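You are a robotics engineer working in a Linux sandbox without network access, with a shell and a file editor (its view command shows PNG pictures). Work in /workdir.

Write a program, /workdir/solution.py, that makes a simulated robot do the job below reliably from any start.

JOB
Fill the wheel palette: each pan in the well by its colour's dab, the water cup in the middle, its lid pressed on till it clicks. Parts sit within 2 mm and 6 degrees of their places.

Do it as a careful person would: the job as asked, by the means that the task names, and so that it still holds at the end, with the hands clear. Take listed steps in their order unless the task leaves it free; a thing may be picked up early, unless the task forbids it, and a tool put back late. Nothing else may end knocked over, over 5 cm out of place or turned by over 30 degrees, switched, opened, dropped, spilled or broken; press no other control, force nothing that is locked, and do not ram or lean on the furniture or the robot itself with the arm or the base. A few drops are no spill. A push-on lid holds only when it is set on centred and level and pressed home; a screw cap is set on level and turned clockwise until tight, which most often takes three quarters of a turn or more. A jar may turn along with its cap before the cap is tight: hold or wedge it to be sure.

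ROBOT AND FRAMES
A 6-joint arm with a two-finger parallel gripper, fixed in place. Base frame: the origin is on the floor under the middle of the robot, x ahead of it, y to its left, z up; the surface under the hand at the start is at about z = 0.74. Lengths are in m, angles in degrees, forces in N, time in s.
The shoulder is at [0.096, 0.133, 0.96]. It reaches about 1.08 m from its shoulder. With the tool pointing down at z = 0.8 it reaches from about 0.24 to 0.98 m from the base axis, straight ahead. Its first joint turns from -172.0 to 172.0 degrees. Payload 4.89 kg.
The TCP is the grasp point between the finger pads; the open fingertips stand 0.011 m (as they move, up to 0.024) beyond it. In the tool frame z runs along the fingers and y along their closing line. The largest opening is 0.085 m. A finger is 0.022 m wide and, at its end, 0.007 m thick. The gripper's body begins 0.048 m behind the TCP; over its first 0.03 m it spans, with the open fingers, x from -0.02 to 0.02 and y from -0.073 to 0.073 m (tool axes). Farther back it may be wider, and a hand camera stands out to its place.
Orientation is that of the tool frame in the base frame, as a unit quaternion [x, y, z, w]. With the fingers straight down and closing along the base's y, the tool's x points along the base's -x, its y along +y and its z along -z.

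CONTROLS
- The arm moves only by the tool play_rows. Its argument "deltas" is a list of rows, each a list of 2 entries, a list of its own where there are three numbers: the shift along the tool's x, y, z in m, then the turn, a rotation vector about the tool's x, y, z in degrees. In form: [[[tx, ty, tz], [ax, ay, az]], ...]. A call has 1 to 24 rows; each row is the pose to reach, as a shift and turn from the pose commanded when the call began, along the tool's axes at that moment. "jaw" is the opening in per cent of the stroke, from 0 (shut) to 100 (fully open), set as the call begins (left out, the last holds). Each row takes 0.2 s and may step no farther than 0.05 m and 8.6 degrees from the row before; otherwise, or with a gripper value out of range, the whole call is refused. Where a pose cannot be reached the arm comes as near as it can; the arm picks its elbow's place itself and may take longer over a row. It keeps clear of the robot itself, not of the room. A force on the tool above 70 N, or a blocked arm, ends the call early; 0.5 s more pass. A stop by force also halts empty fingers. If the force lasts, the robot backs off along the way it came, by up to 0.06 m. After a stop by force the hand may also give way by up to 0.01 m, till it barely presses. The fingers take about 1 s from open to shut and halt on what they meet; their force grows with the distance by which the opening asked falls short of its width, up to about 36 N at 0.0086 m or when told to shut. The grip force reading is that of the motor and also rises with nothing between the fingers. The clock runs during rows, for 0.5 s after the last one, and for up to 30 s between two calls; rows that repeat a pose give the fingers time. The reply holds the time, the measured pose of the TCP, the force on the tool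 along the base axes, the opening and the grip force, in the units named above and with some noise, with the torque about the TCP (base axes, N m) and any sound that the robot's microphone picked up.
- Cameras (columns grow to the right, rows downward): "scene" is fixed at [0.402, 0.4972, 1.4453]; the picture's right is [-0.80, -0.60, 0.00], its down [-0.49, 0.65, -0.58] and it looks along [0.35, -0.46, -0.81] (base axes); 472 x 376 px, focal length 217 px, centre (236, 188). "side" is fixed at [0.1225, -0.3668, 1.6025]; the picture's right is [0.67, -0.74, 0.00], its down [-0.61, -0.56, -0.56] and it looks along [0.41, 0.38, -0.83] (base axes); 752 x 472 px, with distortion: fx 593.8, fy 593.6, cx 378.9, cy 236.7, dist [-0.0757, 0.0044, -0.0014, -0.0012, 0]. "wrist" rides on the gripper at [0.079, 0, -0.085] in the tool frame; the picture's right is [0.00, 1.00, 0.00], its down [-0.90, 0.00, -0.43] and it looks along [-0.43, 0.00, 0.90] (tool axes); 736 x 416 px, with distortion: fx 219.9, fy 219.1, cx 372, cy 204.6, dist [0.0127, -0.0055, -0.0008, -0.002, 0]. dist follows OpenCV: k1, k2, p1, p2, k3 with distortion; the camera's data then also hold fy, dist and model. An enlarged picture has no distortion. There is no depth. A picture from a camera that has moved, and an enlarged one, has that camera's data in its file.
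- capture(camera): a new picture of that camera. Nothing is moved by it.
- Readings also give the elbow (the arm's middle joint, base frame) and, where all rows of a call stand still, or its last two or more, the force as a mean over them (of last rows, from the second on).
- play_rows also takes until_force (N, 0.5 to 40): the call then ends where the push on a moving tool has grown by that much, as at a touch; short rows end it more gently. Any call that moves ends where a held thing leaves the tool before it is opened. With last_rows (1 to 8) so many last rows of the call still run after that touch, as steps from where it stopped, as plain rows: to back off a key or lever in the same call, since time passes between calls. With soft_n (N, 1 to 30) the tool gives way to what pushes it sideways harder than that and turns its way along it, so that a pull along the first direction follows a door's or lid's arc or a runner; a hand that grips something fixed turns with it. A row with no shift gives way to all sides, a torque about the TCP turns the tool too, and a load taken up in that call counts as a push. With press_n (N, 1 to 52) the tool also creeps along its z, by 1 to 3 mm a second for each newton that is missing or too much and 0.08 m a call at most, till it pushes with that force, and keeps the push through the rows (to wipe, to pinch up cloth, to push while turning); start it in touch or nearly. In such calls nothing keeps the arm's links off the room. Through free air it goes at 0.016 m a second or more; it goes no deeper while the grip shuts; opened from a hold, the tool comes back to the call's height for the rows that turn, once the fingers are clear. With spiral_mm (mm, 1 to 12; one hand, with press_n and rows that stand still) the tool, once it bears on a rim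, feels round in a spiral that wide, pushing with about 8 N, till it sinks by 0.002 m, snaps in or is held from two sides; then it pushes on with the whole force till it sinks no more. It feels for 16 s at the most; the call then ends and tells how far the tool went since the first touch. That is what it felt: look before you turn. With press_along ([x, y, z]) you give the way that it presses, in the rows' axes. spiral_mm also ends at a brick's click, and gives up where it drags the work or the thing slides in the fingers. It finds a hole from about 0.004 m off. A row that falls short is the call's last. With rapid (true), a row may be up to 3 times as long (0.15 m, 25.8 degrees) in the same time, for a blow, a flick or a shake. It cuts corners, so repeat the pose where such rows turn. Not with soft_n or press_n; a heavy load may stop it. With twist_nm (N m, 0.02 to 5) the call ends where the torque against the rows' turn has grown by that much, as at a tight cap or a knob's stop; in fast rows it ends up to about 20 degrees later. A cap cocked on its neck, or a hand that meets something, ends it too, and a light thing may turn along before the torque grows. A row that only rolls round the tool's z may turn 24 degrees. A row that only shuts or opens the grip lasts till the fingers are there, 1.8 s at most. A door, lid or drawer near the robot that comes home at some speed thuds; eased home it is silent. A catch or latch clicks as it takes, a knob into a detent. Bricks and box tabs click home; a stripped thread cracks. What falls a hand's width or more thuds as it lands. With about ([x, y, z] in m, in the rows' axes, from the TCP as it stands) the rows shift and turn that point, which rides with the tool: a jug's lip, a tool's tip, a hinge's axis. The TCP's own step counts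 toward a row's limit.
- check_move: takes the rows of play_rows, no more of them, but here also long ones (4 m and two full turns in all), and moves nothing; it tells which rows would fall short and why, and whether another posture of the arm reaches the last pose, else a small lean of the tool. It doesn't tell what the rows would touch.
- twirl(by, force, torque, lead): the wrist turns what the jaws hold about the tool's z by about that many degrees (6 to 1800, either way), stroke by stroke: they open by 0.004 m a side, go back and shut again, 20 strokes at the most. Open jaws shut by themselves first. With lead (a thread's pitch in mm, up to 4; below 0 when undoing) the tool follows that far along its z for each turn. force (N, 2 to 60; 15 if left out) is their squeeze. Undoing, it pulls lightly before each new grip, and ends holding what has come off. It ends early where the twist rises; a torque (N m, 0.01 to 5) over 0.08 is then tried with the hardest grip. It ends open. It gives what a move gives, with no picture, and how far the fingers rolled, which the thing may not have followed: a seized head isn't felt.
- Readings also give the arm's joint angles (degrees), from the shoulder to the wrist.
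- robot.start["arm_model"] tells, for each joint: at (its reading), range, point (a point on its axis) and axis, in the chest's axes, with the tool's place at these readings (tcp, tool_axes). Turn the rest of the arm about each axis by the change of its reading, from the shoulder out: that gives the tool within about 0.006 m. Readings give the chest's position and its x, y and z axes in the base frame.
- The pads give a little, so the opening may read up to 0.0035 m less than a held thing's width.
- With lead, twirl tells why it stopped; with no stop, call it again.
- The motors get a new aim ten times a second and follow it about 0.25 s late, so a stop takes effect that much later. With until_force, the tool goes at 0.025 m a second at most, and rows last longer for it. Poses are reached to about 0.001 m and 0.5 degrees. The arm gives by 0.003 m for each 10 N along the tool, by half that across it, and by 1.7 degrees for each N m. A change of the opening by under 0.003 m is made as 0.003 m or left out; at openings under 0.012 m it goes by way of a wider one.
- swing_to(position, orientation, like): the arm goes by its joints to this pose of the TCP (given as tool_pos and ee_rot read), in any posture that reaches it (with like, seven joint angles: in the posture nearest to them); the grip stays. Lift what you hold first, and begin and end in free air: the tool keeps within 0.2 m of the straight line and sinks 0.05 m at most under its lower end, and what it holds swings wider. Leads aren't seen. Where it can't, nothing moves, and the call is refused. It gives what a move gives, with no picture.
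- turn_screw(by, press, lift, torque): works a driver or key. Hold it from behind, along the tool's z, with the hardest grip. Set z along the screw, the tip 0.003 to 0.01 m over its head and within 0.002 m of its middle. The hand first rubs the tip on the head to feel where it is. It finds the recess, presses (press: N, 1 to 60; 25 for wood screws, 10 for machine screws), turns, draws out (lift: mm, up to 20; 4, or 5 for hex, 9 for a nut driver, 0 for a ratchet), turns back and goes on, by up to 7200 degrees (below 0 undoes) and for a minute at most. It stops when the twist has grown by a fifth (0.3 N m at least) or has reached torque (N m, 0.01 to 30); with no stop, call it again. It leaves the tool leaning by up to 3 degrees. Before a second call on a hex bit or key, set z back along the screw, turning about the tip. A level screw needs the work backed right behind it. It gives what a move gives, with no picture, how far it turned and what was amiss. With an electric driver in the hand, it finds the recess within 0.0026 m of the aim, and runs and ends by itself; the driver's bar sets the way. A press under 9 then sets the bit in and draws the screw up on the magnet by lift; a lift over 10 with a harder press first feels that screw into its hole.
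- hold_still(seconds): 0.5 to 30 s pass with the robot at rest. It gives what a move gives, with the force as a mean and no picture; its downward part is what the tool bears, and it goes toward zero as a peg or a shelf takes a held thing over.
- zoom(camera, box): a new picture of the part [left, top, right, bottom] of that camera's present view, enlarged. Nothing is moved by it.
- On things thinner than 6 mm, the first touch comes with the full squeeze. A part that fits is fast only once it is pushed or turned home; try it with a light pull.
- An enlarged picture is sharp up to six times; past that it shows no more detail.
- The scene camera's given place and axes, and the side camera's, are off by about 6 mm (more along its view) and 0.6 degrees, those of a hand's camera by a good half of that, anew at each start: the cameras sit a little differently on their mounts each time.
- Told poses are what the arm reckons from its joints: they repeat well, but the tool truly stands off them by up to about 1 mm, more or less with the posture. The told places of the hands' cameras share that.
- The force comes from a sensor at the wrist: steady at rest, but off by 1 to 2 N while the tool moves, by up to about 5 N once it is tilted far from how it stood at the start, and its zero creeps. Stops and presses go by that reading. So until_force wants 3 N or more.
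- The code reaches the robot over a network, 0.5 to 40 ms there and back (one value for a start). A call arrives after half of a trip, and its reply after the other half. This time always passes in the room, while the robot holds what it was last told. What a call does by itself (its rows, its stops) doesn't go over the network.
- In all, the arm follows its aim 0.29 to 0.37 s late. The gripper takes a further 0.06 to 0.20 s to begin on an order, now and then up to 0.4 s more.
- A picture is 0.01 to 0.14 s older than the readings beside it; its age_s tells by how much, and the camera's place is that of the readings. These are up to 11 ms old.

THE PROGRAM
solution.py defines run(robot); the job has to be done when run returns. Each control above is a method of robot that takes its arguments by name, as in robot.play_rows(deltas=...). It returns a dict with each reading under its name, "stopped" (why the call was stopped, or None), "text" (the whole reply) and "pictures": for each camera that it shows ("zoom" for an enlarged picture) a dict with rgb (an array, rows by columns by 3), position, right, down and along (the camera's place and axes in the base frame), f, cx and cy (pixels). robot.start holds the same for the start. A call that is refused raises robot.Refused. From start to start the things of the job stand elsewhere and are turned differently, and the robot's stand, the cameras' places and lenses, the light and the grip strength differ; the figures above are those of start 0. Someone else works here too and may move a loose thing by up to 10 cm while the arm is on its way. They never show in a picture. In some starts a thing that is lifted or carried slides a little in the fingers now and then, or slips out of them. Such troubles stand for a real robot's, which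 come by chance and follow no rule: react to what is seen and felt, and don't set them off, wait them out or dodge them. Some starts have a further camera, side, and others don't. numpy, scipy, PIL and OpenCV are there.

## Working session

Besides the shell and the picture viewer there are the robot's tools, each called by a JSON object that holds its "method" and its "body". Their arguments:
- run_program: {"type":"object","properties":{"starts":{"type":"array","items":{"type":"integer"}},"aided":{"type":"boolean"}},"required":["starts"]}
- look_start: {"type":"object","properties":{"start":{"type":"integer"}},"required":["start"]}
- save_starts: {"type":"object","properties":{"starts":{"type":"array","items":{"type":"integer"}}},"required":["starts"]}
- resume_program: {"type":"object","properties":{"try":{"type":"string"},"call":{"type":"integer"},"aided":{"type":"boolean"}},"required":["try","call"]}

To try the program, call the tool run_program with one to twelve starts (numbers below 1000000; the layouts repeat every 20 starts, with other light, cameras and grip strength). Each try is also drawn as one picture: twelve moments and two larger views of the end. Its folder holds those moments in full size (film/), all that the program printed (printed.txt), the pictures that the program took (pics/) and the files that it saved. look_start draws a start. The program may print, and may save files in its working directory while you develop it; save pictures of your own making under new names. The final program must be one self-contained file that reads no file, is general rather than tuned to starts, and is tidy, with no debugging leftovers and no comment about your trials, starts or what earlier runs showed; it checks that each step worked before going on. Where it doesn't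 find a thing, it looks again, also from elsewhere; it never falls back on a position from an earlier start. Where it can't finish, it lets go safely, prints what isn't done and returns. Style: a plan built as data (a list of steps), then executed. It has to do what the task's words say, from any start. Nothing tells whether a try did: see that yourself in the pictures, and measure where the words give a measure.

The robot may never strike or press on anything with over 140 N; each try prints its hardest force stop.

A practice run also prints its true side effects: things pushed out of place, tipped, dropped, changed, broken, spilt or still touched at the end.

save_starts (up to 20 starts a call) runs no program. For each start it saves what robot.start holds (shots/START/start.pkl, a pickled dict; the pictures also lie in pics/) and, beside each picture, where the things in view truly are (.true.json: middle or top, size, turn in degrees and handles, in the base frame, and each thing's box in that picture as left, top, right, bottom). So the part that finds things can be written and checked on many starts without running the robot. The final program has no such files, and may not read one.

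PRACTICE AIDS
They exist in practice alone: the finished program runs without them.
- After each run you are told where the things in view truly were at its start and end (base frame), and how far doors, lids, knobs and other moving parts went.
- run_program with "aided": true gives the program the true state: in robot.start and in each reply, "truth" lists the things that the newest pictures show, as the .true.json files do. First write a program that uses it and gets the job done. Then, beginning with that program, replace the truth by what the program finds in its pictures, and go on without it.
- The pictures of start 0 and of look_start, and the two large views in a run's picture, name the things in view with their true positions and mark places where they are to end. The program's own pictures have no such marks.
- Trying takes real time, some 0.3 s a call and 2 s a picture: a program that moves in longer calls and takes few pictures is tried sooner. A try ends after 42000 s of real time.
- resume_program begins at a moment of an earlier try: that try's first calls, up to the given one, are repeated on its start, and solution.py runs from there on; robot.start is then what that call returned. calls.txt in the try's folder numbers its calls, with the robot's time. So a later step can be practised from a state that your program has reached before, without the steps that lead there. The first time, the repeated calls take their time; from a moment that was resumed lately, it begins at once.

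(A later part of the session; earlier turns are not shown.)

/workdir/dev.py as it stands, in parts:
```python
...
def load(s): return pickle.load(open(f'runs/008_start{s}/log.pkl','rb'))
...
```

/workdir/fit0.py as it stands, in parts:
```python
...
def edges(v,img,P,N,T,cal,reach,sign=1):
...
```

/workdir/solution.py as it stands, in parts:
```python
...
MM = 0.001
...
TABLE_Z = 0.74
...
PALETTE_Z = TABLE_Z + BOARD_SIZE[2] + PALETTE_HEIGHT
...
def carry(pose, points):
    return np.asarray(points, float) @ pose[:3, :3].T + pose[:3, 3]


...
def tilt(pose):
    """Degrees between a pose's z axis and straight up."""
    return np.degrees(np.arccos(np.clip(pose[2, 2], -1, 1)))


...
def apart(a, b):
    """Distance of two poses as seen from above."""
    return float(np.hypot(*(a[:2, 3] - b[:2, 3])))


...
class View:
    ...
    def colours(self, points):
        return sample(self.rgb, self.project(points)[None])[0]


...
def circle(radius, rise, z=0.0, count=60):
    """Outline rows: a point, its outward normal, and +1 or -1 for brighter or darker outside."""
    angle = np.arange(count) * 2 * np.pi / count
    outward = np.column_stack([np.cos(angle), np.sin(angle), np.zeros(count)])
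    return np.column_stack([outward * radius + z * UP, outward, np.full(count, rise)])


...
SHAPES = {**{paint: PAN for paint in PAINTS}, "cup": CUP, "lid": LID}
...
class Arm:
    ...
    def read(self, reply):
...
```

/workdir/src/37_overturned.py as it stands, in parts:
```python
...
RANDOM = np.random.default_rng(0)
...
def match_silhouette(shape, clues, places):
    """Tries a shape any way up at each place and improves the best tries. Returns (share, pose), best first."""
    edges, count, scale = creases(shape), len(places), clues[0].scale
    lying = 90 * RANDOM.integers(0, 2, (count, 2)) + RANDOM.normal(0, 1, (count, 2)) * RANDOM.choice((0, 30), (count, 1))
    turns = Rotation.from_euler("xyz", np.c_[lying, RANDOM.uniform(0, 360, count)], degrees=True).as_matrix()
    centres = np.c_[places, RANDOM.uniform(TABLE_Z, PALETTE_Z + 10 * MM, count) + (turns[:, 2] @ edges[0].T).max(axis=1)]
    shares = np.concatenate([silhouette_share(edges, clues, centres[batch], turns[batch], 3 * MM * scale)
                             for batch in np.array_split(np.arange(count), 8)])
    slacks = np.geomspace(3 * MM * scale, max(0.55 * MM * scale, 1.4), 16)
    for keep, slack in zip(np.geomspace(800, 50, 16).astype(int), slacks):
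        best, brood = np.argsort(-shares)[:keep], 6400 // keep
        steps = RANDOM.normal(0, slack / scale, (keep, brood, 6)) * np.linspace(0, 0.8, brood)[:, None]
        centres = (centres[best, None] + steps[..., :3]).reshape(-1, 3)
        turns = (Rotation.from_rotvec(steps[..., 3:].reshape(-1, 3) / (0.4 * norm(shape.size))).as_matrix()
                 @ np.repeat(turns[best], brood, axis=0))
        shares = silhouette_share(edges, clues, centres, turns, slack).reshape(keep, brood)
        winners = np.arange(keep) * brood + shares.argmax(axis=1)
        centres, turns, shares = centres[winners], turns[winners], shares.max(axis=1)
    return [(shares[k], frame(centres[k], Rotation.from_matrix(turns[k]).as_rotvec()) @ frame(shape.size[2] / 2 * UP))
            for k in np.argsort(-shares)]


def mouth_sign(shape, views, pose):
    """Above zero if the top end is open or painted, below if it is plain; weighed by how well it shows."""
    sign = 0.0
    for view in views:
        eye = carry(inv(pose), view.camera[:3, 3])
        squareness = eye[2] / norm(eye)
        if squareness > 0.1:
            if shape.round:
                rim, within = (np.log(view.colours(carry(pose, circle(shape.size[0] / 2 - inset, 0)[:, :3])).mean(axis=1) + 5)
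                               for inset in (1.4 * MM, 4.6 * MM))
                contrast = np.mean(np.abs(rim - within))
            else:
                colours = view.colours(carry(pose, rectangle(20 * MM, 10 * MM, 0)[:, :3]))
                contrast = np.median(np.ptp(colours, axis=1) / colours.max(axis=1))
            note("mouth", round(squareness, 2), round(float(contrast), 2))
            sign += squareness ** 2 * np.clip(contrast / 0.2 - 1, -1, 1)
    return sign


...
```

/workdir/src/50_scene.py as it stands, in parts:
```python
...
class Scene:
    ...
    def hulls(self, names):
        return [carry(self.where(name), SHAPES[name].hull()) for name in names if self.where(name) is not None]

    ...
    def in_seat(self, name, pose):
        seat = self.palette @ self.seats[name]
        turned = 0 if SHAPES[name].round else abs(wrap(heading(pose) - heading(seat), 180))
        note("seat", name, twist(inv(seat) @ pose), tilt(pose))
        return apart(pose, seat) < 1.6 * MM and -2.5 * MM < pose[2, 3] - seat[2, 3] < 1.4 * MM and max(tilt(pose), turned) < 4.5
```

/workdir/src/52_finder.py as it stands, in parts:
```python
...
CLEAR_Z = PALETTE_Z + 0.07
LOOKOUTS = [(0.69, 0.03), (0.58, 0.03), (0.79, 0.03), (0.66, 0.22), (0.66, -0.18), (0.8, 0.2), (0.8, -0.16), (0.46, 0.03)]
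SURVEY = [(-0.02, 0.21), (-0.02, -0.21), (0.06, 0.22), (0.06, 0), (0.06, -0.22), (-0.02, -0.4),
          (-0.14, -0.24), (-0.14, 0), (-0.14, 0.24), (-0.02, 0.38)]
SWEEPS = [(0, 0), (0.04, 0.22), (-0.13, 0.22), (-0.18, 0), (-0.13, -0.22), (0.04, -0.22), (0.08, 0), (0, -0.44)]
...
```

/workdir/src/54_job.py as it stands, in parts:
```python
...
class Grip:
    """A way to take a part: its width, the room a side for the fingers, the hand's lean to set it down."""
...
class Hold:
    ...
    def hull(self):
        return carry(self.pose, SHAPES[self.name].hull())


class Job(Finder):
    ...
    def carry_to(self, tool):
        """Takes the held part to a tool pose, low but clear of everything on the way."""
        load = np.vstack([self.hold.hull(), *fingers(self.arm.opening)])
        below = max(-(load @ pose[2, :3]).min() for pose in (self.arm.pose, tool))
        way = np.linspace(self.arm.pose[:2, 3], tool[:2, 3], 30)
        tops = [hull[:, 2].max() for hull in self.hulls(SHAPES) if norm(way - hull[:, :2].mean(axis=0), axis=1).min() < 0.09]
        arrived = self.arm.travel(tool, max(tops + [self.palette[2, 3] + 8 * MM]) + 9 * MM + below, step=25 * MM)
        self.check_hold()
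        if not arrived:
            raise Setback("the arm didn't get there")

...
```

```bash
cd /workdir && python - <<'E'
def sub(f,a,b):
    s=open(f).read(); assert s.count(a)==1,(f,a,s.count(a)); open(f,'w').write(s.replace(a,b))
f='src/37_overturned.py'
sub(f,'''    lying = 90 * RANDOM.integers(0, 2, (count, 2)) + RANDOM.normal(0, 1, (count, 2)) * RANDOM.choice((0, 30), (count, 1))
''','''    leaning = RANDOM.normal(0, 1, (count, 2)) * RANDOM.choice((0, 30), (count, 1))
    lying = 90 * RANDOM.integers(0, 2, (count, 2)) + leaning
''')
sub(f,'''    centres = np.c_[places, RANDOM.uniform(TABLE_Z, PALETTE_Z + 10 * MM, count) + (turns[:, 2] @ edges[0].T).max(axis=1)]
''','''    floors = RANDOM.uniform(TABLE_Z, PALETTE_Z + 10 * MM, count)
    centres = np.c_[places, floors + (turns[:, 2] @ edges[0].T).max(axis=1)]
''')
sub(f,'''                rim, within = (np.log(view.colours(carry(pose, circle(shape.size[0] / 2 - inset, 0)[:, :3])).mean(axis=1) + 5)
                               for inset in (1.4 * MM, 4.6 * MM))
''','''                rings = (carry(pose, circle(shape.size[0] / 2 - inset * MM, 0)[:, :3]) for inset in (1.4, 4.6))
                rim, within = (np.log(view.colours(ring).mean(axis=1) + 5) for ring in rings)
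''')
sub('src/50_scene.py','''        return apart(pose, seat) < 1.6 * MM and -2.5 * MM < pose[2, 3] - seat[2, 3] < 1.4 * MM and max(tilt(pose), turned) < 4.5
''','''        proud = pose[2, 3] - seat[2, 3]
        return apart(pose, seat) < 1.6 * MM and -2.5 * MM < proud < 1.4 * MM and max(tilt(pose), turned) < 4.5
''')
sub('src/52_finder.py','''LOOKOUTS = [(0.69, 0.03), (0.58, 0.03), (0.79, 0.03), (0.66, 0.22), (0.66, -0.18), (0.8, 0.2), (0.8, -0.16), (0.46, 0.03)]
''','''LOOKOUTS = [(0.69, 0.03), (0.58, 0.03), (0.79, 0.03), (0.66, 0.22), (0.66, -0.18),
            (0.8, 0.2), (0.8, -0.16), (0.46, 0.03)]
''')
sub('src/54_job.py','''        tops = [hull[:, 2].max() for hull in self.hulls(SHAPES) if norm(way - hull[:, :2].mean(axis=0), axis=1).min() < 0.09]
''','''        tops = [hull[:, 2].max() for hull in self.hulls(SHAPES)
                if norm(way - hull[:, :2].mean(axis=0), axis=1).min() < 0.09]
''')
E
python build.py; awk 'length>120{print FILENAME":"FNR": "$0}' solution.py; python -c "import solution"; grep -n "#" solution.py | grep -v -- "-----"; cp solution.py old/final_a.py
```

```text
1429 lines; longest 121
solution.py:1120:                     merit = 8 * min(held, 0.6) - cost - max(0, fall) - abs(yaw) / 100 - (abs(pitch) + 3 * abs(roll)) / 30
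1050:LEANING_YAW = -90  # leaning to the right keeps the wrist away from its singular posture
1425:    except Exception as error:  # whatever went wrong, the hand is still emptied and withdrawn
```

```bash
cd /workdir && python - <<'E'
def sub(f,a,b):
    s=open(f).read(); assert s.count(a)==1,(f,a,s.count(a)); open(f,'w').write(s.replace(a,b))
sub('src/54_job.py','''                    merit = 8 * min(held, 0.6) - cost - max(0, fall) - abs(yaw) / 100 - (abs(pitch) + 3 * abs(roll)) / 30
                    options.append(Grip(merit - 50 * abs(shift), tool, width, lean=lean))
''','''                    awkward = abs(yaw) / 100 + (abs(pitch) + 3 * abs(roll)) / 30 + 50 * abs(shift)
                    merit = 8 * min(held, 0.6) - cost - max(0, fall) - awkward
                    options.append(Grip(merit, tool, width, lean=lean))
''')
E
python build.py; python -c "import solution"; cp solution.py old/final_a.py
```

```text
1430 lines; longest 119
```

{"method": "run_program", "body": {"starts": [49,50,51,53,55,56,57,41,42,44,46,47]}}

```text
start 49: the program ran to its end; ended at 548 s after 408 calls; force stops 0; side effects: none; picture: runs/025_start49/film.png
truly, at the start (base frame, m): red watercolour pan middle [0.655, 0.26, 0.754], turned -151.0 degrees; orange watercolour pan middle [0.643, -0.143, 0.754], turned 138.0 degrees; yellow watercolour pan middle [0.833, 0.362, 0.754], turned 28.0 degrees; green watercolour pan middle [0.652, -0.005, 0.754], turned -159.0 degrees; teal watercolour pan middle [0.847, 0.311, 0.754], turned 165.0 degrees; blue watercolour pan middle [0.682, 0.419, 0.754], turned -35.0 degrees; purple watercolour pan middle [0.645, -0.075, 0.754], turned -17.0 degrees; pink watercolour pan middle [0.692, 0.345, 0.754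], turned -86.0 degrees; brown watercolour pan middle [0.744, 0.271, 0.754], turned -1.0 degrees; water cup middle [0.832, -0.044, 0.768], turned 101.0 degrees; cup lid middle [0.739, -0.12, 0.754], turned -171.0 degrees; wheel palette middle [0.739, 0.126, 0.754], turned -90.0 degrees; palette project board middle [0.744, 0.126, 0.744], turned -90.0 degrees
truly, at the end (base frame, m): red watercolour pan middle [0.801, 0.127, 0.762], turned -180.0 degrees; orange watercolour pan middle [0.787, 0.086, 0.762], turned 140.0 degrees; yellow watercolour pan middle [0.751, 0.065, 0.762], turned -80.0 degrees; green watercolour pan middle [0.709, 0.073, 0.762], turned -120.0 degrees; teal watercolour pan middle [0.681, 0.105, 0.762], turned -160.0 degrees; blue watercolour pan middle [0.681, 0.147, 0.762], turned -20.0 degrees; purple watercolour pan middle [0.709, 0.18, 0.762], turned -60.0 degrees; pink watercolour pan middle [0.75, 0.188, 0.762], turned 80.0 degrees; brown watercolour pan middle [0.787, 0.166, 0.762], turned 40.0 degrees; water cup middle [0.74, 0.126, 0.776], turned 102.0 degrees; cup lid middle [0.74, 0.126, 0.792], turned -173.0 degrees; wheel palette middle [0.74, 0.126, 0.754], turned -90.0 degrees; palette project board middle [0.744, 0.126, 0.744], turned -90.0 degrees
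The palette is filled and the lid is on.

start 50: the program ran to its end; ended at 527 s after 383 calls; force stops 0; side effects: none; picture: runs/025_start50/film.png
truly, at the start (base frame, m): red watercolour pan middle [0.496, 0.091, 0.746], turned 136.0 degrees; orange watercolour pan middle [0.61, -0.271, 0.754], turned 177.0 degrees; yellow watercolour pan middle [0.727, 0.274, 0.754], turned 42.0 degrees; green watercolour pan middle [0.624, -0.119, 0.754], turned 9.0 degrees; teal watercolour pan middle [0.713, 0.222, 0.754], turned -59.0 degrees; blue watercolour pan middle [0.599, 0.312, 0.754], turned 129.0 degrees; purple watercolour pan middle [0.624, -0.179, 0.754], turned -5.0 degrees; pink watercolour pan middle [0.578, 0.234, 0.754], turned -78.0 degrees; brown watercolour pan middle [0.708, 0.16, 0.754], turned 76.0 degrees; water cup middle [0.75, -0.162, 0.768], turned -22.0 degrees; cup lid middle [0.806, -0.239, 0.754], turned -44.0 degrees
truly, at the end (base frame, m): red watercolour pan middle [0.752, 0.026, 0.762], turned 180.0 degrees; orange watercolour pan middle [0.737, -0.014, 0.762], turned 140.0 degrees; yellow watercolour pan middle [0.7, -0.035, 0.762], turned -80.0 degrees; green watercolour pan middle [0.659, -0.028, 0.762], turned 60.0 degrees; teal watercolour pan middle [0.631, 0.005, 0.762], turned 20.0 degrees; blue watercolour pan middle [0.631, 0.047, 0.762], turned 160.0 degrees; purple watercolour pan middle [0.658, 0.08, 0.762], turned -60.0 degrees; pink watercolour pan middle [0.701, 0.087, 0.762], turned 80.0 degrees; brown watercolour pan middle [0.737, 0.066, 0.762], turned 40.0 degrees; water cup middle [0.69, 0.026, 0.776], turned -21.0 degrees; cup lid middle [0.69, 0.026, 0.792], turned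 -44.0 degrees; wheel palette middle [0.689, 0.026, 0.754], turned -90.0 degrees; palette project board middle [0.694, 0.026, 0.744], turned -90.0 degrees
The palette is filled and the lid is on.

start 51: the program ran to its end; ended at 531 s after 401 calls; force stops 0; side effects: none; picture: runs/025_start51/film.png
truly, at the start (base frame, m): red watercolour pan middle [0.535, 0.104, 0.754], turned 101.0 degrees; orange watercolour pan middle [0.529, -0.299, 0.754], turned 142.0 degrees; yellow watercolour pan middle [0.71, 0.207, 0.754], turned -47.0 degrees; green watercolour pan middle [0.556, -0.161, 0.754], turned -146.0 degrees; teal watercolour pan middle [0.644, 0.181, 0.754], turned 8.0 degrees; blue watercolour pan middle [0.565, 0.278, 0.754], turned -162.0 degrees; purple watercolour pan middle [0.558, -0.235, 0.754], turned -121.0 degrees; pink watercolour pan middle [0.574, 0.181, 0.754], turned 2.0 degrees; brown watercolour pan middle [0.622, 0.124, 0.754], turned -148.0 degrees; water cup middle [0.729, -0.206, 0.768], turned -120.0 degrees; cup lid middle [0.717, -0.348, 0.751], turned 63.0 degrees; wheel palette middle [0.639, -0.024, 0.754], turned -90.0 degrees; palette project board middle [0.644, -0.024, 0.744], turned -90.0 degrees; palette leaflet middle [0.903, 0.015, 0.873], turned -94.0 degrees
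truly, at the end (base frame, m): red watercolour pan middle [0.702, -0.024, 0.762], turned 180.0 degrees; orange watercolour pan middle [0.687, -0.064, 0.762], turned 140.0 degrees; yellow watercolour pan middle [0.65, -0.085, 0.762], turned -80.0 degrees; green watercolour pan middle [0.608, -0.077, 0.762], turned -120.0 degrees; teal watercolour pan middle [0.581, -0.045, 0.762], turned 20.0 degrees; blue watercolour pan middle [0.581, -0.003, 0.762], turned 160.0 degrees; purple watercolour pan middle [0.608, 0.029, 0.762], turned 120.0 degrees; pink watercolour pan middle [0.65, 0.037, 0.762], turned 80.0 degrees; brown watercolour pan middle [0.687, 0.016, 0.762], turned -140.0 degrees; water cup middle [0.64, -0.025, 0.776], turned -119.0 degrees; cup lid middle [0.64, -0.025, 0.792], turned 143.0 degrees; wheel palette middle [0.639, -0.024, 0.754], turned -90.0 degrees; palette project board middle [0.644, -0.024, 0.744], turned -90.0 degrees
Setback in 'put the brown pan in its well': it has been moved.
The palette is filled and the lid is on.

start 53: the program ran to its end; ended at 507 s after 380 calls; force stops 0; side effects: none; picture: runs/025_start53/film.png
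truly, at the start (base frame, m): red watercolour pan middle [0.531, 0.138, 0.754], turned 137.0 degrees; orange watercolour pan middle [0.584, -0.303, 0.754], turned 132.0 degrees; yellow watercolour pan middle [0.727, 0.261, 0.754], turned -119.0 degrees; green watercolour pan middle [0.591, -0.152, 0.754], turned -169.0 degrees; teal watercolour pan middle [0.677, 0.176, 0.754], turned 78.0 degrees; blue watercolour pan middle [0.614, 0.247, 0.754], turned 80.0 degrees; purple watercolour pan middle [0.57, -0.217, 0.754], turned 98.0 degrees; pink watercolour pan middle [0.53, 0.27, 0.754], turned -121.0 degrees; brown watercolour pan middle [0.644, 0.121, 0.754], turned -1.0 degrees; water cup middle [0.704, -0.202, 0.768], turned 14.0 degrees; cup lid middle [0.69, -0.341, 0.752], turned 121.0 degrees
truly, at the end (base frame, m): red watercolour pan middle [0.701, -0.024, 0.762], turned 180.0 degrees; orange watercolour pan middle [0.687, -0.064, 0.762], turned 140.0 degrees; yellow watercolour pan middle [0.65, -0.085, 0.762], turned 100.0 degrees; green watercolour pan middle [0.608, -0.078, 0.762], turned -120.0 degrees; teal watercolour pan middle [0.581, -0.045, 0.762], turned 20.0 degrees; blue watercolour pan middle [0.581, -0.003, 0.762], turned -20.0 degrees; purple watercolour pan middle [0.608, 0.03, 0.762], turned 120.0 degrees; pink watercolour pan middle [0.65, 0.037, 0.762], turned -100.0 degrees; brown watercolour pan middle [0.687, 0.016, 0.762], turned 40.0 degrees; water cup middle [0.64, -0.024, 0.776], turned 15.0 degrees; cup lid middle [0.64, -0.024, 0.792], turned -160.0 degrees; wheel palette middle [0.639, -0.024, 0.754], turned -90.0 degrees; palette project board middle [0.644, -0.024, 0.744], turned -90.0 degrees; palette leaflet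 middle [0.884, 0.009, 0.873], turned -89.0 degrees
The palette is filled and the lid is on.

start 55: the program ran to its end; ended at 538 s after 418 calls; force stops 0; side effects: none; picture: runs/025_start55/film.png
truly, at the start (base frame, m): red watercolour pan middle [0.525, 0.106, 0.754], turned -141.0 degrees; orange watercolour pan middle [0.572, -0.317, 0.754], turned -177.0 degrees; yellow watercolour pan middle [0.687, 0.298, 0.746], turned 173.0 degrees; green watercolour pan middle [0.608, -0.176, 0.754], turned -11.0 degrees; teal watercolour pan middle [0.644, 0.181, 0.754], turned 8.0 degrees; blue watercolour pan middle [0.545, 0.231, 0.754], turned 162.0 degrees; purple watercolour pan middle [0.552, -0.221, 0.754], turned -59.0 degrees; pink watercolour pan middle [0.574, 0.181, 0.754], turned 2.0 degrees; brown watercolour pan middle [0.695, 0.155, 0.754], turned -44.0 degrees; water cup middle [0.711, -0.169, 0.768], turned -32.0 degrees; cup lid middle [0.72, -0.268, 0.754], turned -8.0 degrees; wheel palette middle [0.639, -0.024, 0.754], turned -90.0 degrees; palette project board middle [0.644, -0.024, 0.744], turned -90.0 degrees
truly, at the end (base frame, m): red watercolour pan middle [0.701, -0.023, 0.762], turned -180.0 degrees; orange watercolour pan middle [0.687, -0.064, 0.762], turned 140.0 degrees; yellow watercolour pan middle [0.65, -0.085, 0.762], turned 100.0 degrees; green watercolour pan middle [0.608, -0.078, 0.762], turned 60.0 degrees; teal watercolour pan middle [0.581, -0.045, 0.762], turned 20.0 degrees; blue watercolour pan middle [0.581, -0.003, 0.762], turned 160.0 degrees; purple watercolour pan middle [0.608, 0.029, 0.762], turned -60.0 degrees; pink watercolour pan middle [0.65, 0.037, 0.762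], turned 80.0 degrees; brown watercolour pan middle [0.687, 0.016, 0.762], turned 40.0 degrees; water cup middle [0.64, -0.024, 0.776], turned -32.0 degrees; cup lid middle [0.64, -0.024, 0.792], turned -8.0 degrees; wheel palette middle [0.639, -0.024, 0.754], turned -90.0 degrees; palette project board middle [0.644, -0.024, 0.744], turned -90.0 degrees
Setback in 'put the orange pan in its well': it has been moved.
The palette is filled and the lid is on.

start 56: the program ran to its end; ended at 515 s after 385 calls; force stops 0; side effects: none; picture: runs/025_start56/film.png
truly, at the start (base frame, m): red watercolour pan middle [0.494, 0.221, 0.754], turned -37.0 degrees; orange watercolour pan middle [0.479, -0.229, 0.754], turned 147.0 degrees; yellow watercolour pan middle [0.664, 0.355, 0.754], turned 156.0 degrees; green watercolour pan middle [0.524, -0.069, 0.754], turned 9.0 degrees; teal watercolour pan middle [0.594, 0.281, 0.754], turned 8.0 degrees; blue watercolour pan middle [0.509, 0.35, 0.754], turned -161.0 degrees; purple watercolour pan middle [0.486, -0.147, 0.754], turned 45.0 degrees; pink watercolour pan middle [0.548, 0.296, 0.754], turned 69.0 degrees; brown watercolour pan middle [0.645, 0.255, 0.754], turned 95.0 degrees; water cup middle [0.683, -0.086, 0.768], turned -179.0 degrees; cup lid middle [0.575, -0.216, 0.754], turned 139.0 degrees
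truly, at the end (base frame, m): red watercolour pan middle [0.651, 0.076, 0.762], turned 0.0 degrees; orange watercolour pan middle [0.636, 0.036, 0.762], turned 140.0 degrees; yellow watercolour pan middle [0.6, 0.015, 0.762], turned 100.0 degrees; green watercolour pan middle [0.558, 0.022, 0.762], turned 60.0 degrees; teal watercolour pan middle [0.531, 0.054, 0.762], turned 20.0 degrees; blue watercolour pan middle [0.531, 0.097, 0.762], turned 160.0 degrees; purple watercolour pan middle [0.558, 0.13, 0.762], turned -60.0 degrees; pink watercolour pan middle [0.6, 0.137, 0.762], turned 80.0 degrees; brown watercolour pan middle [0.637, 0.115, 0.762], turned -140.0 degrees; water cup middle [0.59, 0.076, 0.776], turned -178.0 degrees; cup lid middle [0.59, 0.076, 0.792], turned 139.0 degrees; wheel palette middle [0.589, 0.076, 0.754], turned -90.0 degrees; palette project board middle [0.594, 0.076, 0.744], turned -90.0 degrees; palette leaflet middle [0.841, 0.018, 0.873], turned -89.0 degrees
The palette is filled and the lid is on.

start 57: the program ran to its end; ended at 513 s after 390 calls; force stops 0; side effects: none; picture: runs/025_start57/film.png
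truly, at the start (base frame, m): red watercolour pan middle [0.528, 0.176, 0.754], turned 146.0 degrees; orange watercolour pan middle [0.538, -0.278, 0.754], turned 37.0 degrees; yellow watercolour pan middle [0.727, 0.27, 0.754], turned -105.0 degrees; green watercolour pan middle [0.536, -0.17, 0.754], turned -104.0 degrees; teal watercolour pan middle [0.627, 0.221, 0.754], turned -122.0 degrees; blue watercolour pan middle [0.573, 0.315, 0.754], turned 178.0 degrees; purple watercolour pan middle [0.61, -0.19, 0.754], turned -136.0 degrees; pink watercolour pan middle [0.53, 0.226, 0.754], turned -22.0 degrees; brown watercolour pan middle [0.704, 0.199, 0.754], turned 34.0 degrees; water cup middle [0.754, -0.16, 0.768], turned -177.0 degrees; cup lid middle [0.702, -0.279, 0.754], turned -127.0 degrees; painting cloth middle [0.661, 0.507, 0.76], its own corners [[0.643, 0.504, 0.741], [0.602, 0.426, 0.747], [0.706, 0.477, 0.741], [0.756, 0.613, 0.758]], 29% lying open
truly, at the end (base frame, m): red watercolour pan middle [0.701, 0.026, 0.762], turned 180.0 degrees; orange watercolour pan middle [0.687, -0.014, 0.762], turned -40.0 degrees; yellow watercolour pan middle [0.65, -0.035, 0.762], turned 100.0 degrees; green watercolour pan middle [0.609, -0.028, 0.762], turned -120.0 degrees; teal watercolour pan middle [0.581, 0.005, 0.762], turned -160.0 degrees; blue watercolour pan middle [0.581, 0.047, 0.762], turned 160.0 degrees; purple watercolour pan middle [0.608, 0.079, 0.762], turned 120.0 degrees; pink watercolour pan middle [0.65, 0.087, 0.762], turned 80.0 degrees; brown watercolour pan middle [0.687, 0.066, 0.762], turned 40.0 degrees; water cup middle [0.64, 0.026, 0.776], turned -178.0 degrees; cup lid middle [0.64, 0.026, 0.792], turned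 -127.0 degrees; wheel palette middle [0.639, 0.026, 0.754], turned -90.0 degrees; palette project board middle [0.644, 0.026, 0.744], turned -90.0 degrees; palette leaflet middle [0.889, 0.001, 0.873], turned -90.0 degrees
The palette is filled and the lid is on.

start 41: the program ran to its end; ended at 686 s after 505 calls; force stops 0; side effects: none; picture: runs/025_start41/film.png
truly, at the start (base frame, m): red watercolour pan middle [0.444, 0.015, 0.746], turned 28.0 degrees; orange watercolour pan middle [0.606, -0.283, 0.754], turned 24.0 degrees; yellow watercolour pan middle [0.625, 0.308, 0.754], turned -87.0 degrees; green watercolour pan middle [0.535, -0.132, 0.754], turned -112.0 degrees; teal watercolour pan middle [0.644, 0.231, 0.754], turned 8.0 degrees; blue watercolour pan middle [0.517, 0.315, 0.751], turned -174.0 degrees; purple watercolour pan middle [0.574, -0.179, 0.754], turned -5.0 degrees; pink watercolour pan middle [0.508, 0.223, 0.746], turned -66.0 degrees; brown watercolour pan middle [0.644, 0.171, 0.754], turned -1.0 degrees; water cup middle [0.714, -0.146, 0.768], turned 178.0 degrees; cup lid middle [0.691, -0.259, 0.754], turned 31.0 degrees; wheel palette middle [0.639, 0.026, 0.754], turned -90.0 degrees; palette project board middle [0.644, 0.026, 0.744], turned -90.0 degrees; palette leaflet middle [0.902, 0.079, 0.873], turned -85.0 degrees
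truly, at the end (base frame, m): red watercolour pan middle [0.701, 0.026, 0.762], turned 0.0 degrees; orange watercolour pan middle [0.687, -0.014, 0.762], turned -40.0 degrees; yellow watercolour pan middle [0.625, 0.308, 0.754], turned -87.0 degrees; green watercolour pan middle [0.608, -0.027, 0.762], turned -120.0 degrees; teal watercolour pan middle [0.581, 0.005, 0.762], turned 20.0 degrees; blue watercolour pan middle [0.581, 0.048, 0.762], turned 160.0 degrees; purple watercolour pan middle [0.608, 0.08, 0.762], turned -60.0 degrees; pink watercolour pan middle [0.65, 0.087, 0.762], turned 80.0 degrees; brown watercolour pan middle [0.687, 0.066, 0.762], turned 40.0 degrees; water cup middle [0.64, 0.026, 0.776], turned 179.0 degrees; cup lid middle [0.64, 0.026, 0.792], turned 28.0 degrees; wheel palette middle [0.639, 0.026, 0.754], turned -90.0 degrees; palette project board middle [0.644, 0.026, 0.744], turned -90.0 degrees
Setback in 'put the yellow pan in its well': there is no room to take it.
Setback in 'put the yellow pan in its well': there is no room to take it.
Setback in 'put the yellow pan in its well': there is no room to take it.
Setback in 'put the yellow pan in its well': there is no room to take it.
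Setback in 'put the yellow pan in its well': there is no room to take it.
Setback in 'put the yellow pan in its well': there is no room to take it.
Setback in 'put the yellow pan in its well': there is no room to take it.
Not done: put the yellow pan in its well.

start 42: the program ran to its end; ended at 687 s after 492 calls; force stops 0; side effects: none; picture: runs/025_start42/film.png
truly, at the start (base frame, m): red watercolour pan middle [0.564, 0.135, 0.754], turned 115.0 degrees; orange watercolour pan middle [0.534, -0.254, 0.754], turned 177.0 degrees; yellow watercolour pan middle [0.661, 0.252, 0.754], turned 22.0 degrees; green watercolour pan middle [0.513, -0.066, 0.751], turned 176.0 degrees; teal watercolour pan middle [0.653, 0.2, 0.754], turned -6.0 degrees; blue watercolour pan middle [0.587, 0.297, 0.751], turned 40.0 degrees; purple watercolour pan middle [0.601, -0.218, 0.754], turned 33.0 degrees; pink watercolour pan middle [0.574, 0.219, 0.754], turned 18.0 degrees; brown watercolour pan middle [0.727, 0.11, 0.754], turned -22.0 degrees; water cup middle [0.674, -0.184, 0.768], turned -90.0 degrees; cup lid middle [0.685, -0.264, 0.754], turned -132.0 degrees; painting cloth middle [0.661, 0.457, 0.76], its own corners [[0.643, 0.454, 0.741], [0.602, 0.376, 0.747], [0.706, 0.427, 0.741], [0.756, 0.563, 0.758]], 29% lying open; address label middle [0.637, 0.682, 0.815], turned -90.0 degrees
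truly, at the end (base frame, m): red watercolour pan middle [0.702, -0.025, 0.762], turned 180.0 degrees; orange watercolour pan middle [0.688, -0.065, 0.762], turned 140.0 degrees; yellow watercolour pan middle [0.651, -0.086, 0.762], turned -80.0 degrees; green watercolour pan middle [0.609, -0.078, 0.762], turned -120.0 degrees; teal watercolour pan middle [0.582, -0.046, 0.762], turned 20.0 degrees; blue watercolour pan middle [0.582, -0.004, 0.762], turned -21.0 degrees; purple watercolour pan middle [0.609, 0.028, 0.762], turned -60.0 degrees; pink watercolour pan middle [0.65, 0.036, 0.762], turned 79.0 degrees; brown watercolour pan middle [0.688, 0.015, 0.762], turned 40.0 degrees; water cup middle [0.64, -0.025, 0.776], turned -89.0 degrees; cup lid middle [0.64, -0.025, 0.792], turned -133.0 degrees; wheel palette middle [0.64, -0.025, 0.754], turned -90.0 degrees; palette project board middle [0.644, -0.024, 0.744], turned -90.0 degrees
Setback in 'put the orange pan in its well': it has slid in the fingers.
Setback in 'put the orange pan in its well': it has slid in the fingers.
The palette is filled and the lid is on.

start 44: the program ran to its end; ended at 620 s after 443 calls; force stops 0; side effects: none; picture: runs/025_start44/film.png
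truly, at the start (base frame, m): red watercolour pan middle [0.676, 0.161, 0.754], turned -88.0 degrees; orange watercolour pan middle [0.764, -0.308, 0.754], turned 106.0 degrees; yellow watercolour pan middle [0.864, 0.278, 0.754], turned 5.0 degrees; green watercolour pan middle [0.696, -0.173, 0.754], turned -139.0 degrees; teal watercolour pan middle [0.846, 0.199, 0.754], turned -69.0 degrees; blue watercolour pan middle [0.724, 0.241, 0.754], turned 9.0 degrees; purple watercolour pan middle [0.724, -0.229, 0.754], turned -5.0 degrees; pink watercolour pan middle [0.693, 0.201, 0.754], turned 2.0 degrees; brown watercolour pan middle [0.856, 0.149, 0.754], turned 138.0 degrees; water cup middle [0.857, -0.18, 0.768], turned 134.0 degrees; cup lid middle [0.891, -0.26, 0.754], turned 40.0 degrees; wheel palette middle [0.789, -0.024, 0.754], turned -90.0 degrees; palette project board middle [0.794, -0.024, 0.744], turned -90.0 degrees
truly, at the end (base frame, m): red watercolour pan middle [0.852, -0.021, 0.762], turned 0.0 degrees; orange watercolour pan middle [0.837, -0.061, 0.762], turned 140.0 degrees; yellow watercolour pan middle [0.801, -0.082, 0.762], turned -80.0 degrees; green watercolour pan middle [0.759, -0.074, 0.762], turned -120.0 degrees; teal watercolour pan middle [0.731, -0.042, 0.762], turned 20.0 degrees; blue watercolour pan middle [0.732, 0.001, 0.762], turned -20.0 degrees; purple watercolour pan middle [0.759, 0.033, 0.762], turned -60.0 degrees; pink watercolour pan middle [0.801, 0.041, 0.762], turned 80.0 degrees; brown watercolour pan middle [0.837, 0.02, 0.762], turned -140.0 degrees; water cup middle [0.79, -0.02, 0.776], turned 134.0 degrees; cup lid middle [0.79, -0.02, 0.792], turned 41.0 degrees; wheel palette middle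 [0.79, -0.02, 0.754], turned -90.0 degrees; palette project board middle [0.794, -0.023, 0.744], turned -90.0 degrees
Setback in 'put the pink pan in its well': it has slid in the fingers.
The palette is filled and the lid is on.

start 46: the program ran to its end; ended at 517 s after 388 calls; force stops 0; side effects: none; picture: runs/025_start46/film.png
truly, at the start (base frame, m): red watercolour pan middle [0.595, 0.261, 0.746], turned 154.0 degrees; orange watercolour pan middle [0.711, -0.196, 0.746], turned 174.0 degrees; yellow watercolour pan middle [0.744, 0.391, 0.754], turned 2.0 degrees; green watercolour pan middle [0.645, -0.075, 0.754], turned 130.0 degrees; teal watercolour pan middle [0.753, 0.343, 0.754], turned -154.0 degrees; blue watercolour pan middle [0.61, 0.335, 0.75], turned -48.0 degrees; purple watercolour pan middle [0.711, -0.137, 0.754], turned 108.0 degrees; pink watercolour pan middle [0.674, 0.331, 0.754], turned 2.0 degrees; brown watercolour pan middle [0.744, 0.271, 0.754], turned -1.0 degrees; water cup middle [0.804, -0.031, 0.768], turned -176.0 degrees; cup lid middle [0.855, -0.181, 0.751], turned -97.0 degrees
truly, at the end (base frame, m): red watercolour pan middle [0.801, 0.126, 0.762], turned -180.0 degrees; orange watercolour pan middle [0.787, 0.087, 0.762], turned 140.0 degrees; yellow watercolour pan middle [0.75, 0.065, 0.762], turned -80.0 degrees; green watercolour pan middle [0.708, 0.072, 0.762], turned -120.0 degrees; teal watercolour pan middle [0.681, 0.105, 0.762], turned -160.0 degrees; blue watercolour pan middle [0.681, 0.147, 0.762], turned -20.0 degrees; purple watercolour pan middle [0.708, 0.18, 0.762], turned 120.0 degrees; pink watercolour pan middle [0.75, 0.187, 0.762], turned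 80.0 degrees; brown watercolour pan middle [0.787, 0.166, 0.762], turned 40.0 degrees; water cup middle [0.74, 0.127, 0.776], turned -177.0 degrees; cup lid middle [0.74, 0.127, 0.792], turned -67.0 degrees; wheel palette middle [0.739, 0.126, 0.754], turned -90.0 degrees; palette project board middle [0.744, 0.126, 0.744], turned -90.0 degrees
The palette is filled and the lid is on.

start 47: the program ran to its end; ended at 524 s after 379 calls; force stops 0; side effects: none; picture: runs/025_start47/film.png
truly, at the start (base frame, m): red watercolour pan middle [0.575, 0.198, 0.754], turned -2.0 degrees; orange watercolour pan middle [0.545, -0.28, 0.754], turned 86.0 degrees; yellow watercolour pan middle [0.699, 0.342, 0.752], turned 64.0 degrees; green watercolour pan middle [0.574, -0.119, 0.754], turned 9.0 degrees; teal watercolour pan middle [0.661, 0.242, 0.754], turned 93.0 degrees; blue watercolour pan middle [0.623, 0.312, 0.754], turned -16.0 degrees; purple watercolour pan middle [0.542, -0.177, 0.754], turned 30.0 degrees; pink watercolour pan middle [0.574, 0.231, 0.754], turned 2.0 degrees; brown watercolour pan middle [0.752, 0.19, 0.754], turned -105.0 degrees; water cup middle [0.701, -0.125, 0.768], turned 9.0 degrees; cup lid middle [0.677, -0.272, 0.754], turned 63.0 degrees
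truly, at the end (base frame, m): red watercolour pan middle [0.701, 0.026, 0.762], turned -180.0 degrees; orange watercolour pan middle [0.687, -0.014, 0.762], turned -40.0 degrees; yellow watercolour pan middle [0.65, -0.035, 0.762], turned -80.0 degrees; green watercolour pan middle [0.608, -0.027, 0.762], turned 61.0 degrees; teal watercolour pan middle [0.581, 0.005, 0.762], turned -160.0 degrees; blue watercolour pan middle [0.581, 0.047, 0.762], turned -20.0 degrees; purple watercolour pan middle [0.608, 0.08, 0.762], turned -60.0 degrees; pink watercolour pan middle [0.65, 0.087, 0.762], turned 80.0 degrees; brown watercolour pan middle [0.687, 0.066, 0.762], turned -140.0 degrees; water cup middle [0.64, 0.027, 0.776], turned 9.0 degrees; cup lid middle [0.64, 0.027, 0.792], turned 60.0 degrees; wheel palette middle [0.639, 0.026, 0.754], turned -90.0 degrees; palette project board middle [0.644, 0.026, 0.744], turned -90.0 degrees; palette leaflet middle [0.888, -0.035, 0.873], turned -90.0 degrees
The palette is filled and the lid is on.
```

```bash
cd /workdir; ls runs/025_start41 runs/025_start41/pics | head -30; ls runs/025_start41/pics | wc -l; sed -n 75,135p runs/025_start41/calls.txt | cut -c1-140
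```

```text
runs/025_start41:
calls.txt
film
film.png
pics
printed.txt
solution.py

runs/025_start41/pics:
000_scene.json
000_scene.png
000_side.json
000_side.png
000_wrist.json
000_wrist.png
002_zoom.json
002_zoom.png
005_zoom.json
005_zoom.png
007_zoom.json
007_zoom.png
009_zoom.json
009_zoom.png
012_zoom.json
012_zoom.png
014_zoom.json
014_zoom.png
017_zoom.json
017_zoom.png
019_zoom.json
406
75 112.2 s play_rows
76 112.2 s zoom
77 114.7 s play_rows
78 114.7 s zoom
79 116.4 s play_rows
80 116.4 s zoom
81 118.2 s play_rows
82 118.2 s zoom
83 121.1 s play_rows
84 121.2 s zoom
85 122.9 s play_rows
86 122.9 s zoom
87 124.4 s play_rows
88 124.5 s zoom
89 124.5 s zoom
90 130.8 s play_rows
91 130.8 s zoom
92 130.8 s zoom
93 133.6 s play_rows
94 137.5 s play_rows
95 137.5 s zoom
96 139.9 s play_rows
97 139.9 s zoom
98 141.7 s play_rows
99 141.7 s zoom
100 143.4 s play_rows
101 143.4 s zoom
102 146.4 s play_rows
103 146.4 s zoom
104 148.1 s play_rows
105 148.2 s zoom
106 149.7 s play_rows
107 149.7 s zoom
108 149.8 s zoom
109 155.9 s play_rows
110 155.9 s zoom
111 156.0 s zoom
112 161.0 s play_rows
113 161.0 s zoom
114 163.4 s play_rows
115 163.4 s zoom
116 165.2 s play_rows
117 165.2 s zoom
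118 166.9 s play_rows
119 166.9 s zoom
120 170.3 s play_rows
121 170.3 s zoom
122 171.8 s play_rows
123 171.8 s zoom
124 173.4 s play_rows
125 173.4 s zoom
126 173.5 s zoom
127 179.3 s play_rows
128 179.3 s zoom
129 179.4 s zoom
130 181.6 s play_rows
131 185.5 s play_rows
132 185.5 s zoom
133 188.0 s play_rows
134 188.0 s zoom
135 189.7 s play_rows
```

View /workdir/runs/025_start41/film.png

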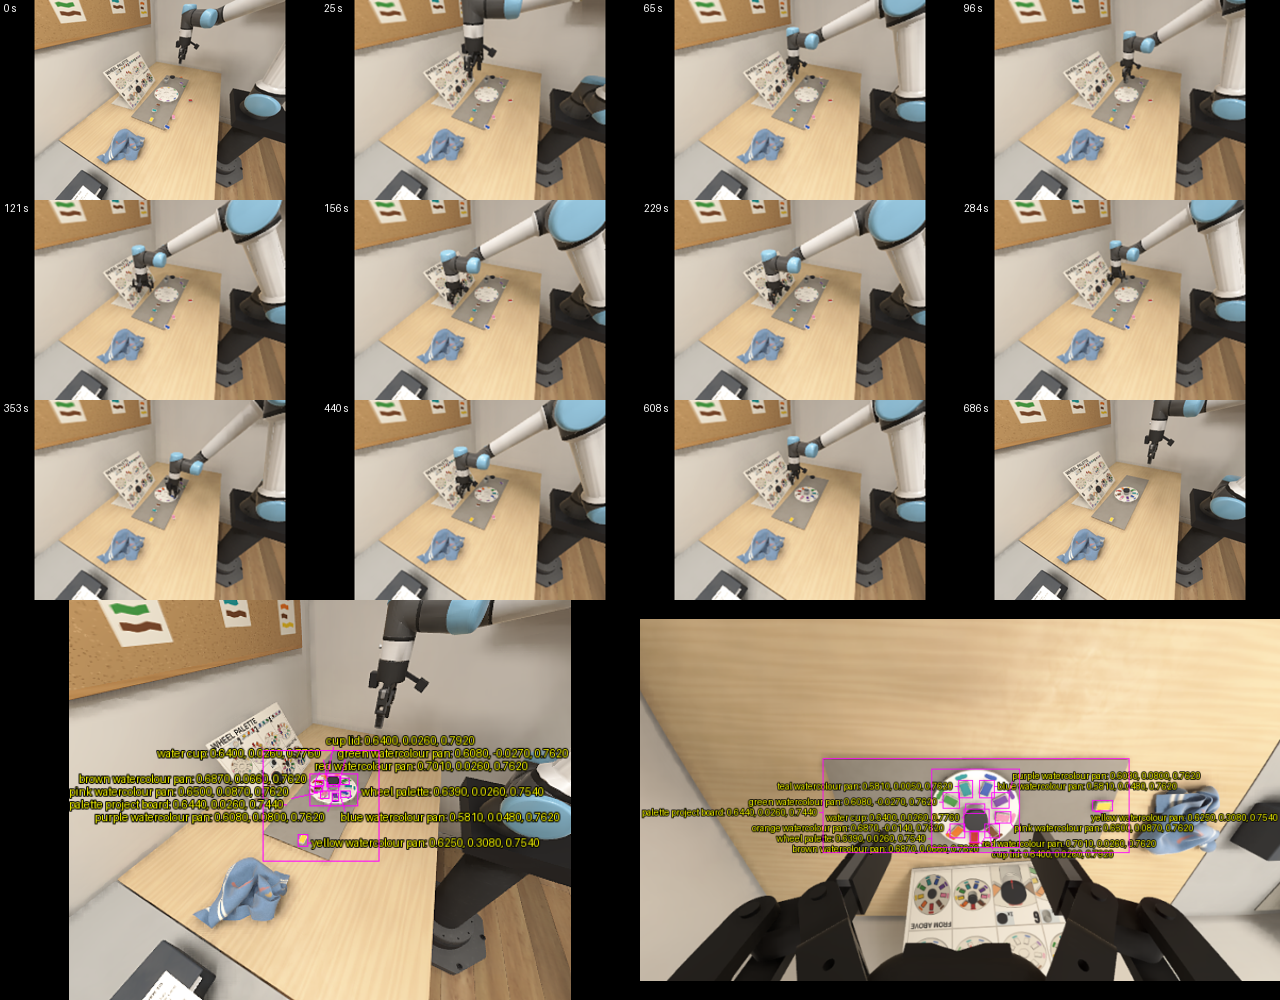

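```bash
cd /workdir && cat > sheet.py <<'E'
import sys,glob,cv2,numpy as np,json
r,a,b=sys.argv[1],int(sys.argv[2]),int(sys.argv[3]); cols=int(sys.argv[4]) if len(sys.argv)>4 else 4
ims=[]
for f in sorted(glob.glob(f'runs/{r}/pics/*_zoom.png')):
    k=int(f.split('/')[-1].split('_')[0])
    if a<=k<=b:
        im=cv2.imread(f); w=1440//cols; im=cv2.resize(im,(w,w*416//736),interpolation=cv2.INTER_AREA)
        p=json.load(open(f[:-3]+'json'))
        pos=p.get('position') or p.get('camera',{}).get('position')
        cv2.putText(im,f'{k} '+(' '.join(f'{v:.2f}' for v in pos) if pos else ''),(3,14),0,0.45,(255,0,255),1); ims.append(im)
while len(ims)%cols: ims.append(ims[0]*0)
cv2.imwrite('v/sheet.png',np.vstack([np.hstack(ims[i:i+cols]) for i in range(0,len(ims),cols)]))
E
python sheet.py 025_start41 19 89 5; cat runs/025_start41/pics/019_zoom.json | head -c 600
```

```text
{"position": [0.6217, 0.081, 0.9672], "right": [0.9649, 0.2626, -0.0035], "down": [0.2385, -0.8709, 0.4298], "along": [0.1098, -0.4156, -0.9029], "f": 374.0, "cx": 364.7, "cy": 269.3, "age_s": 0.042}
```

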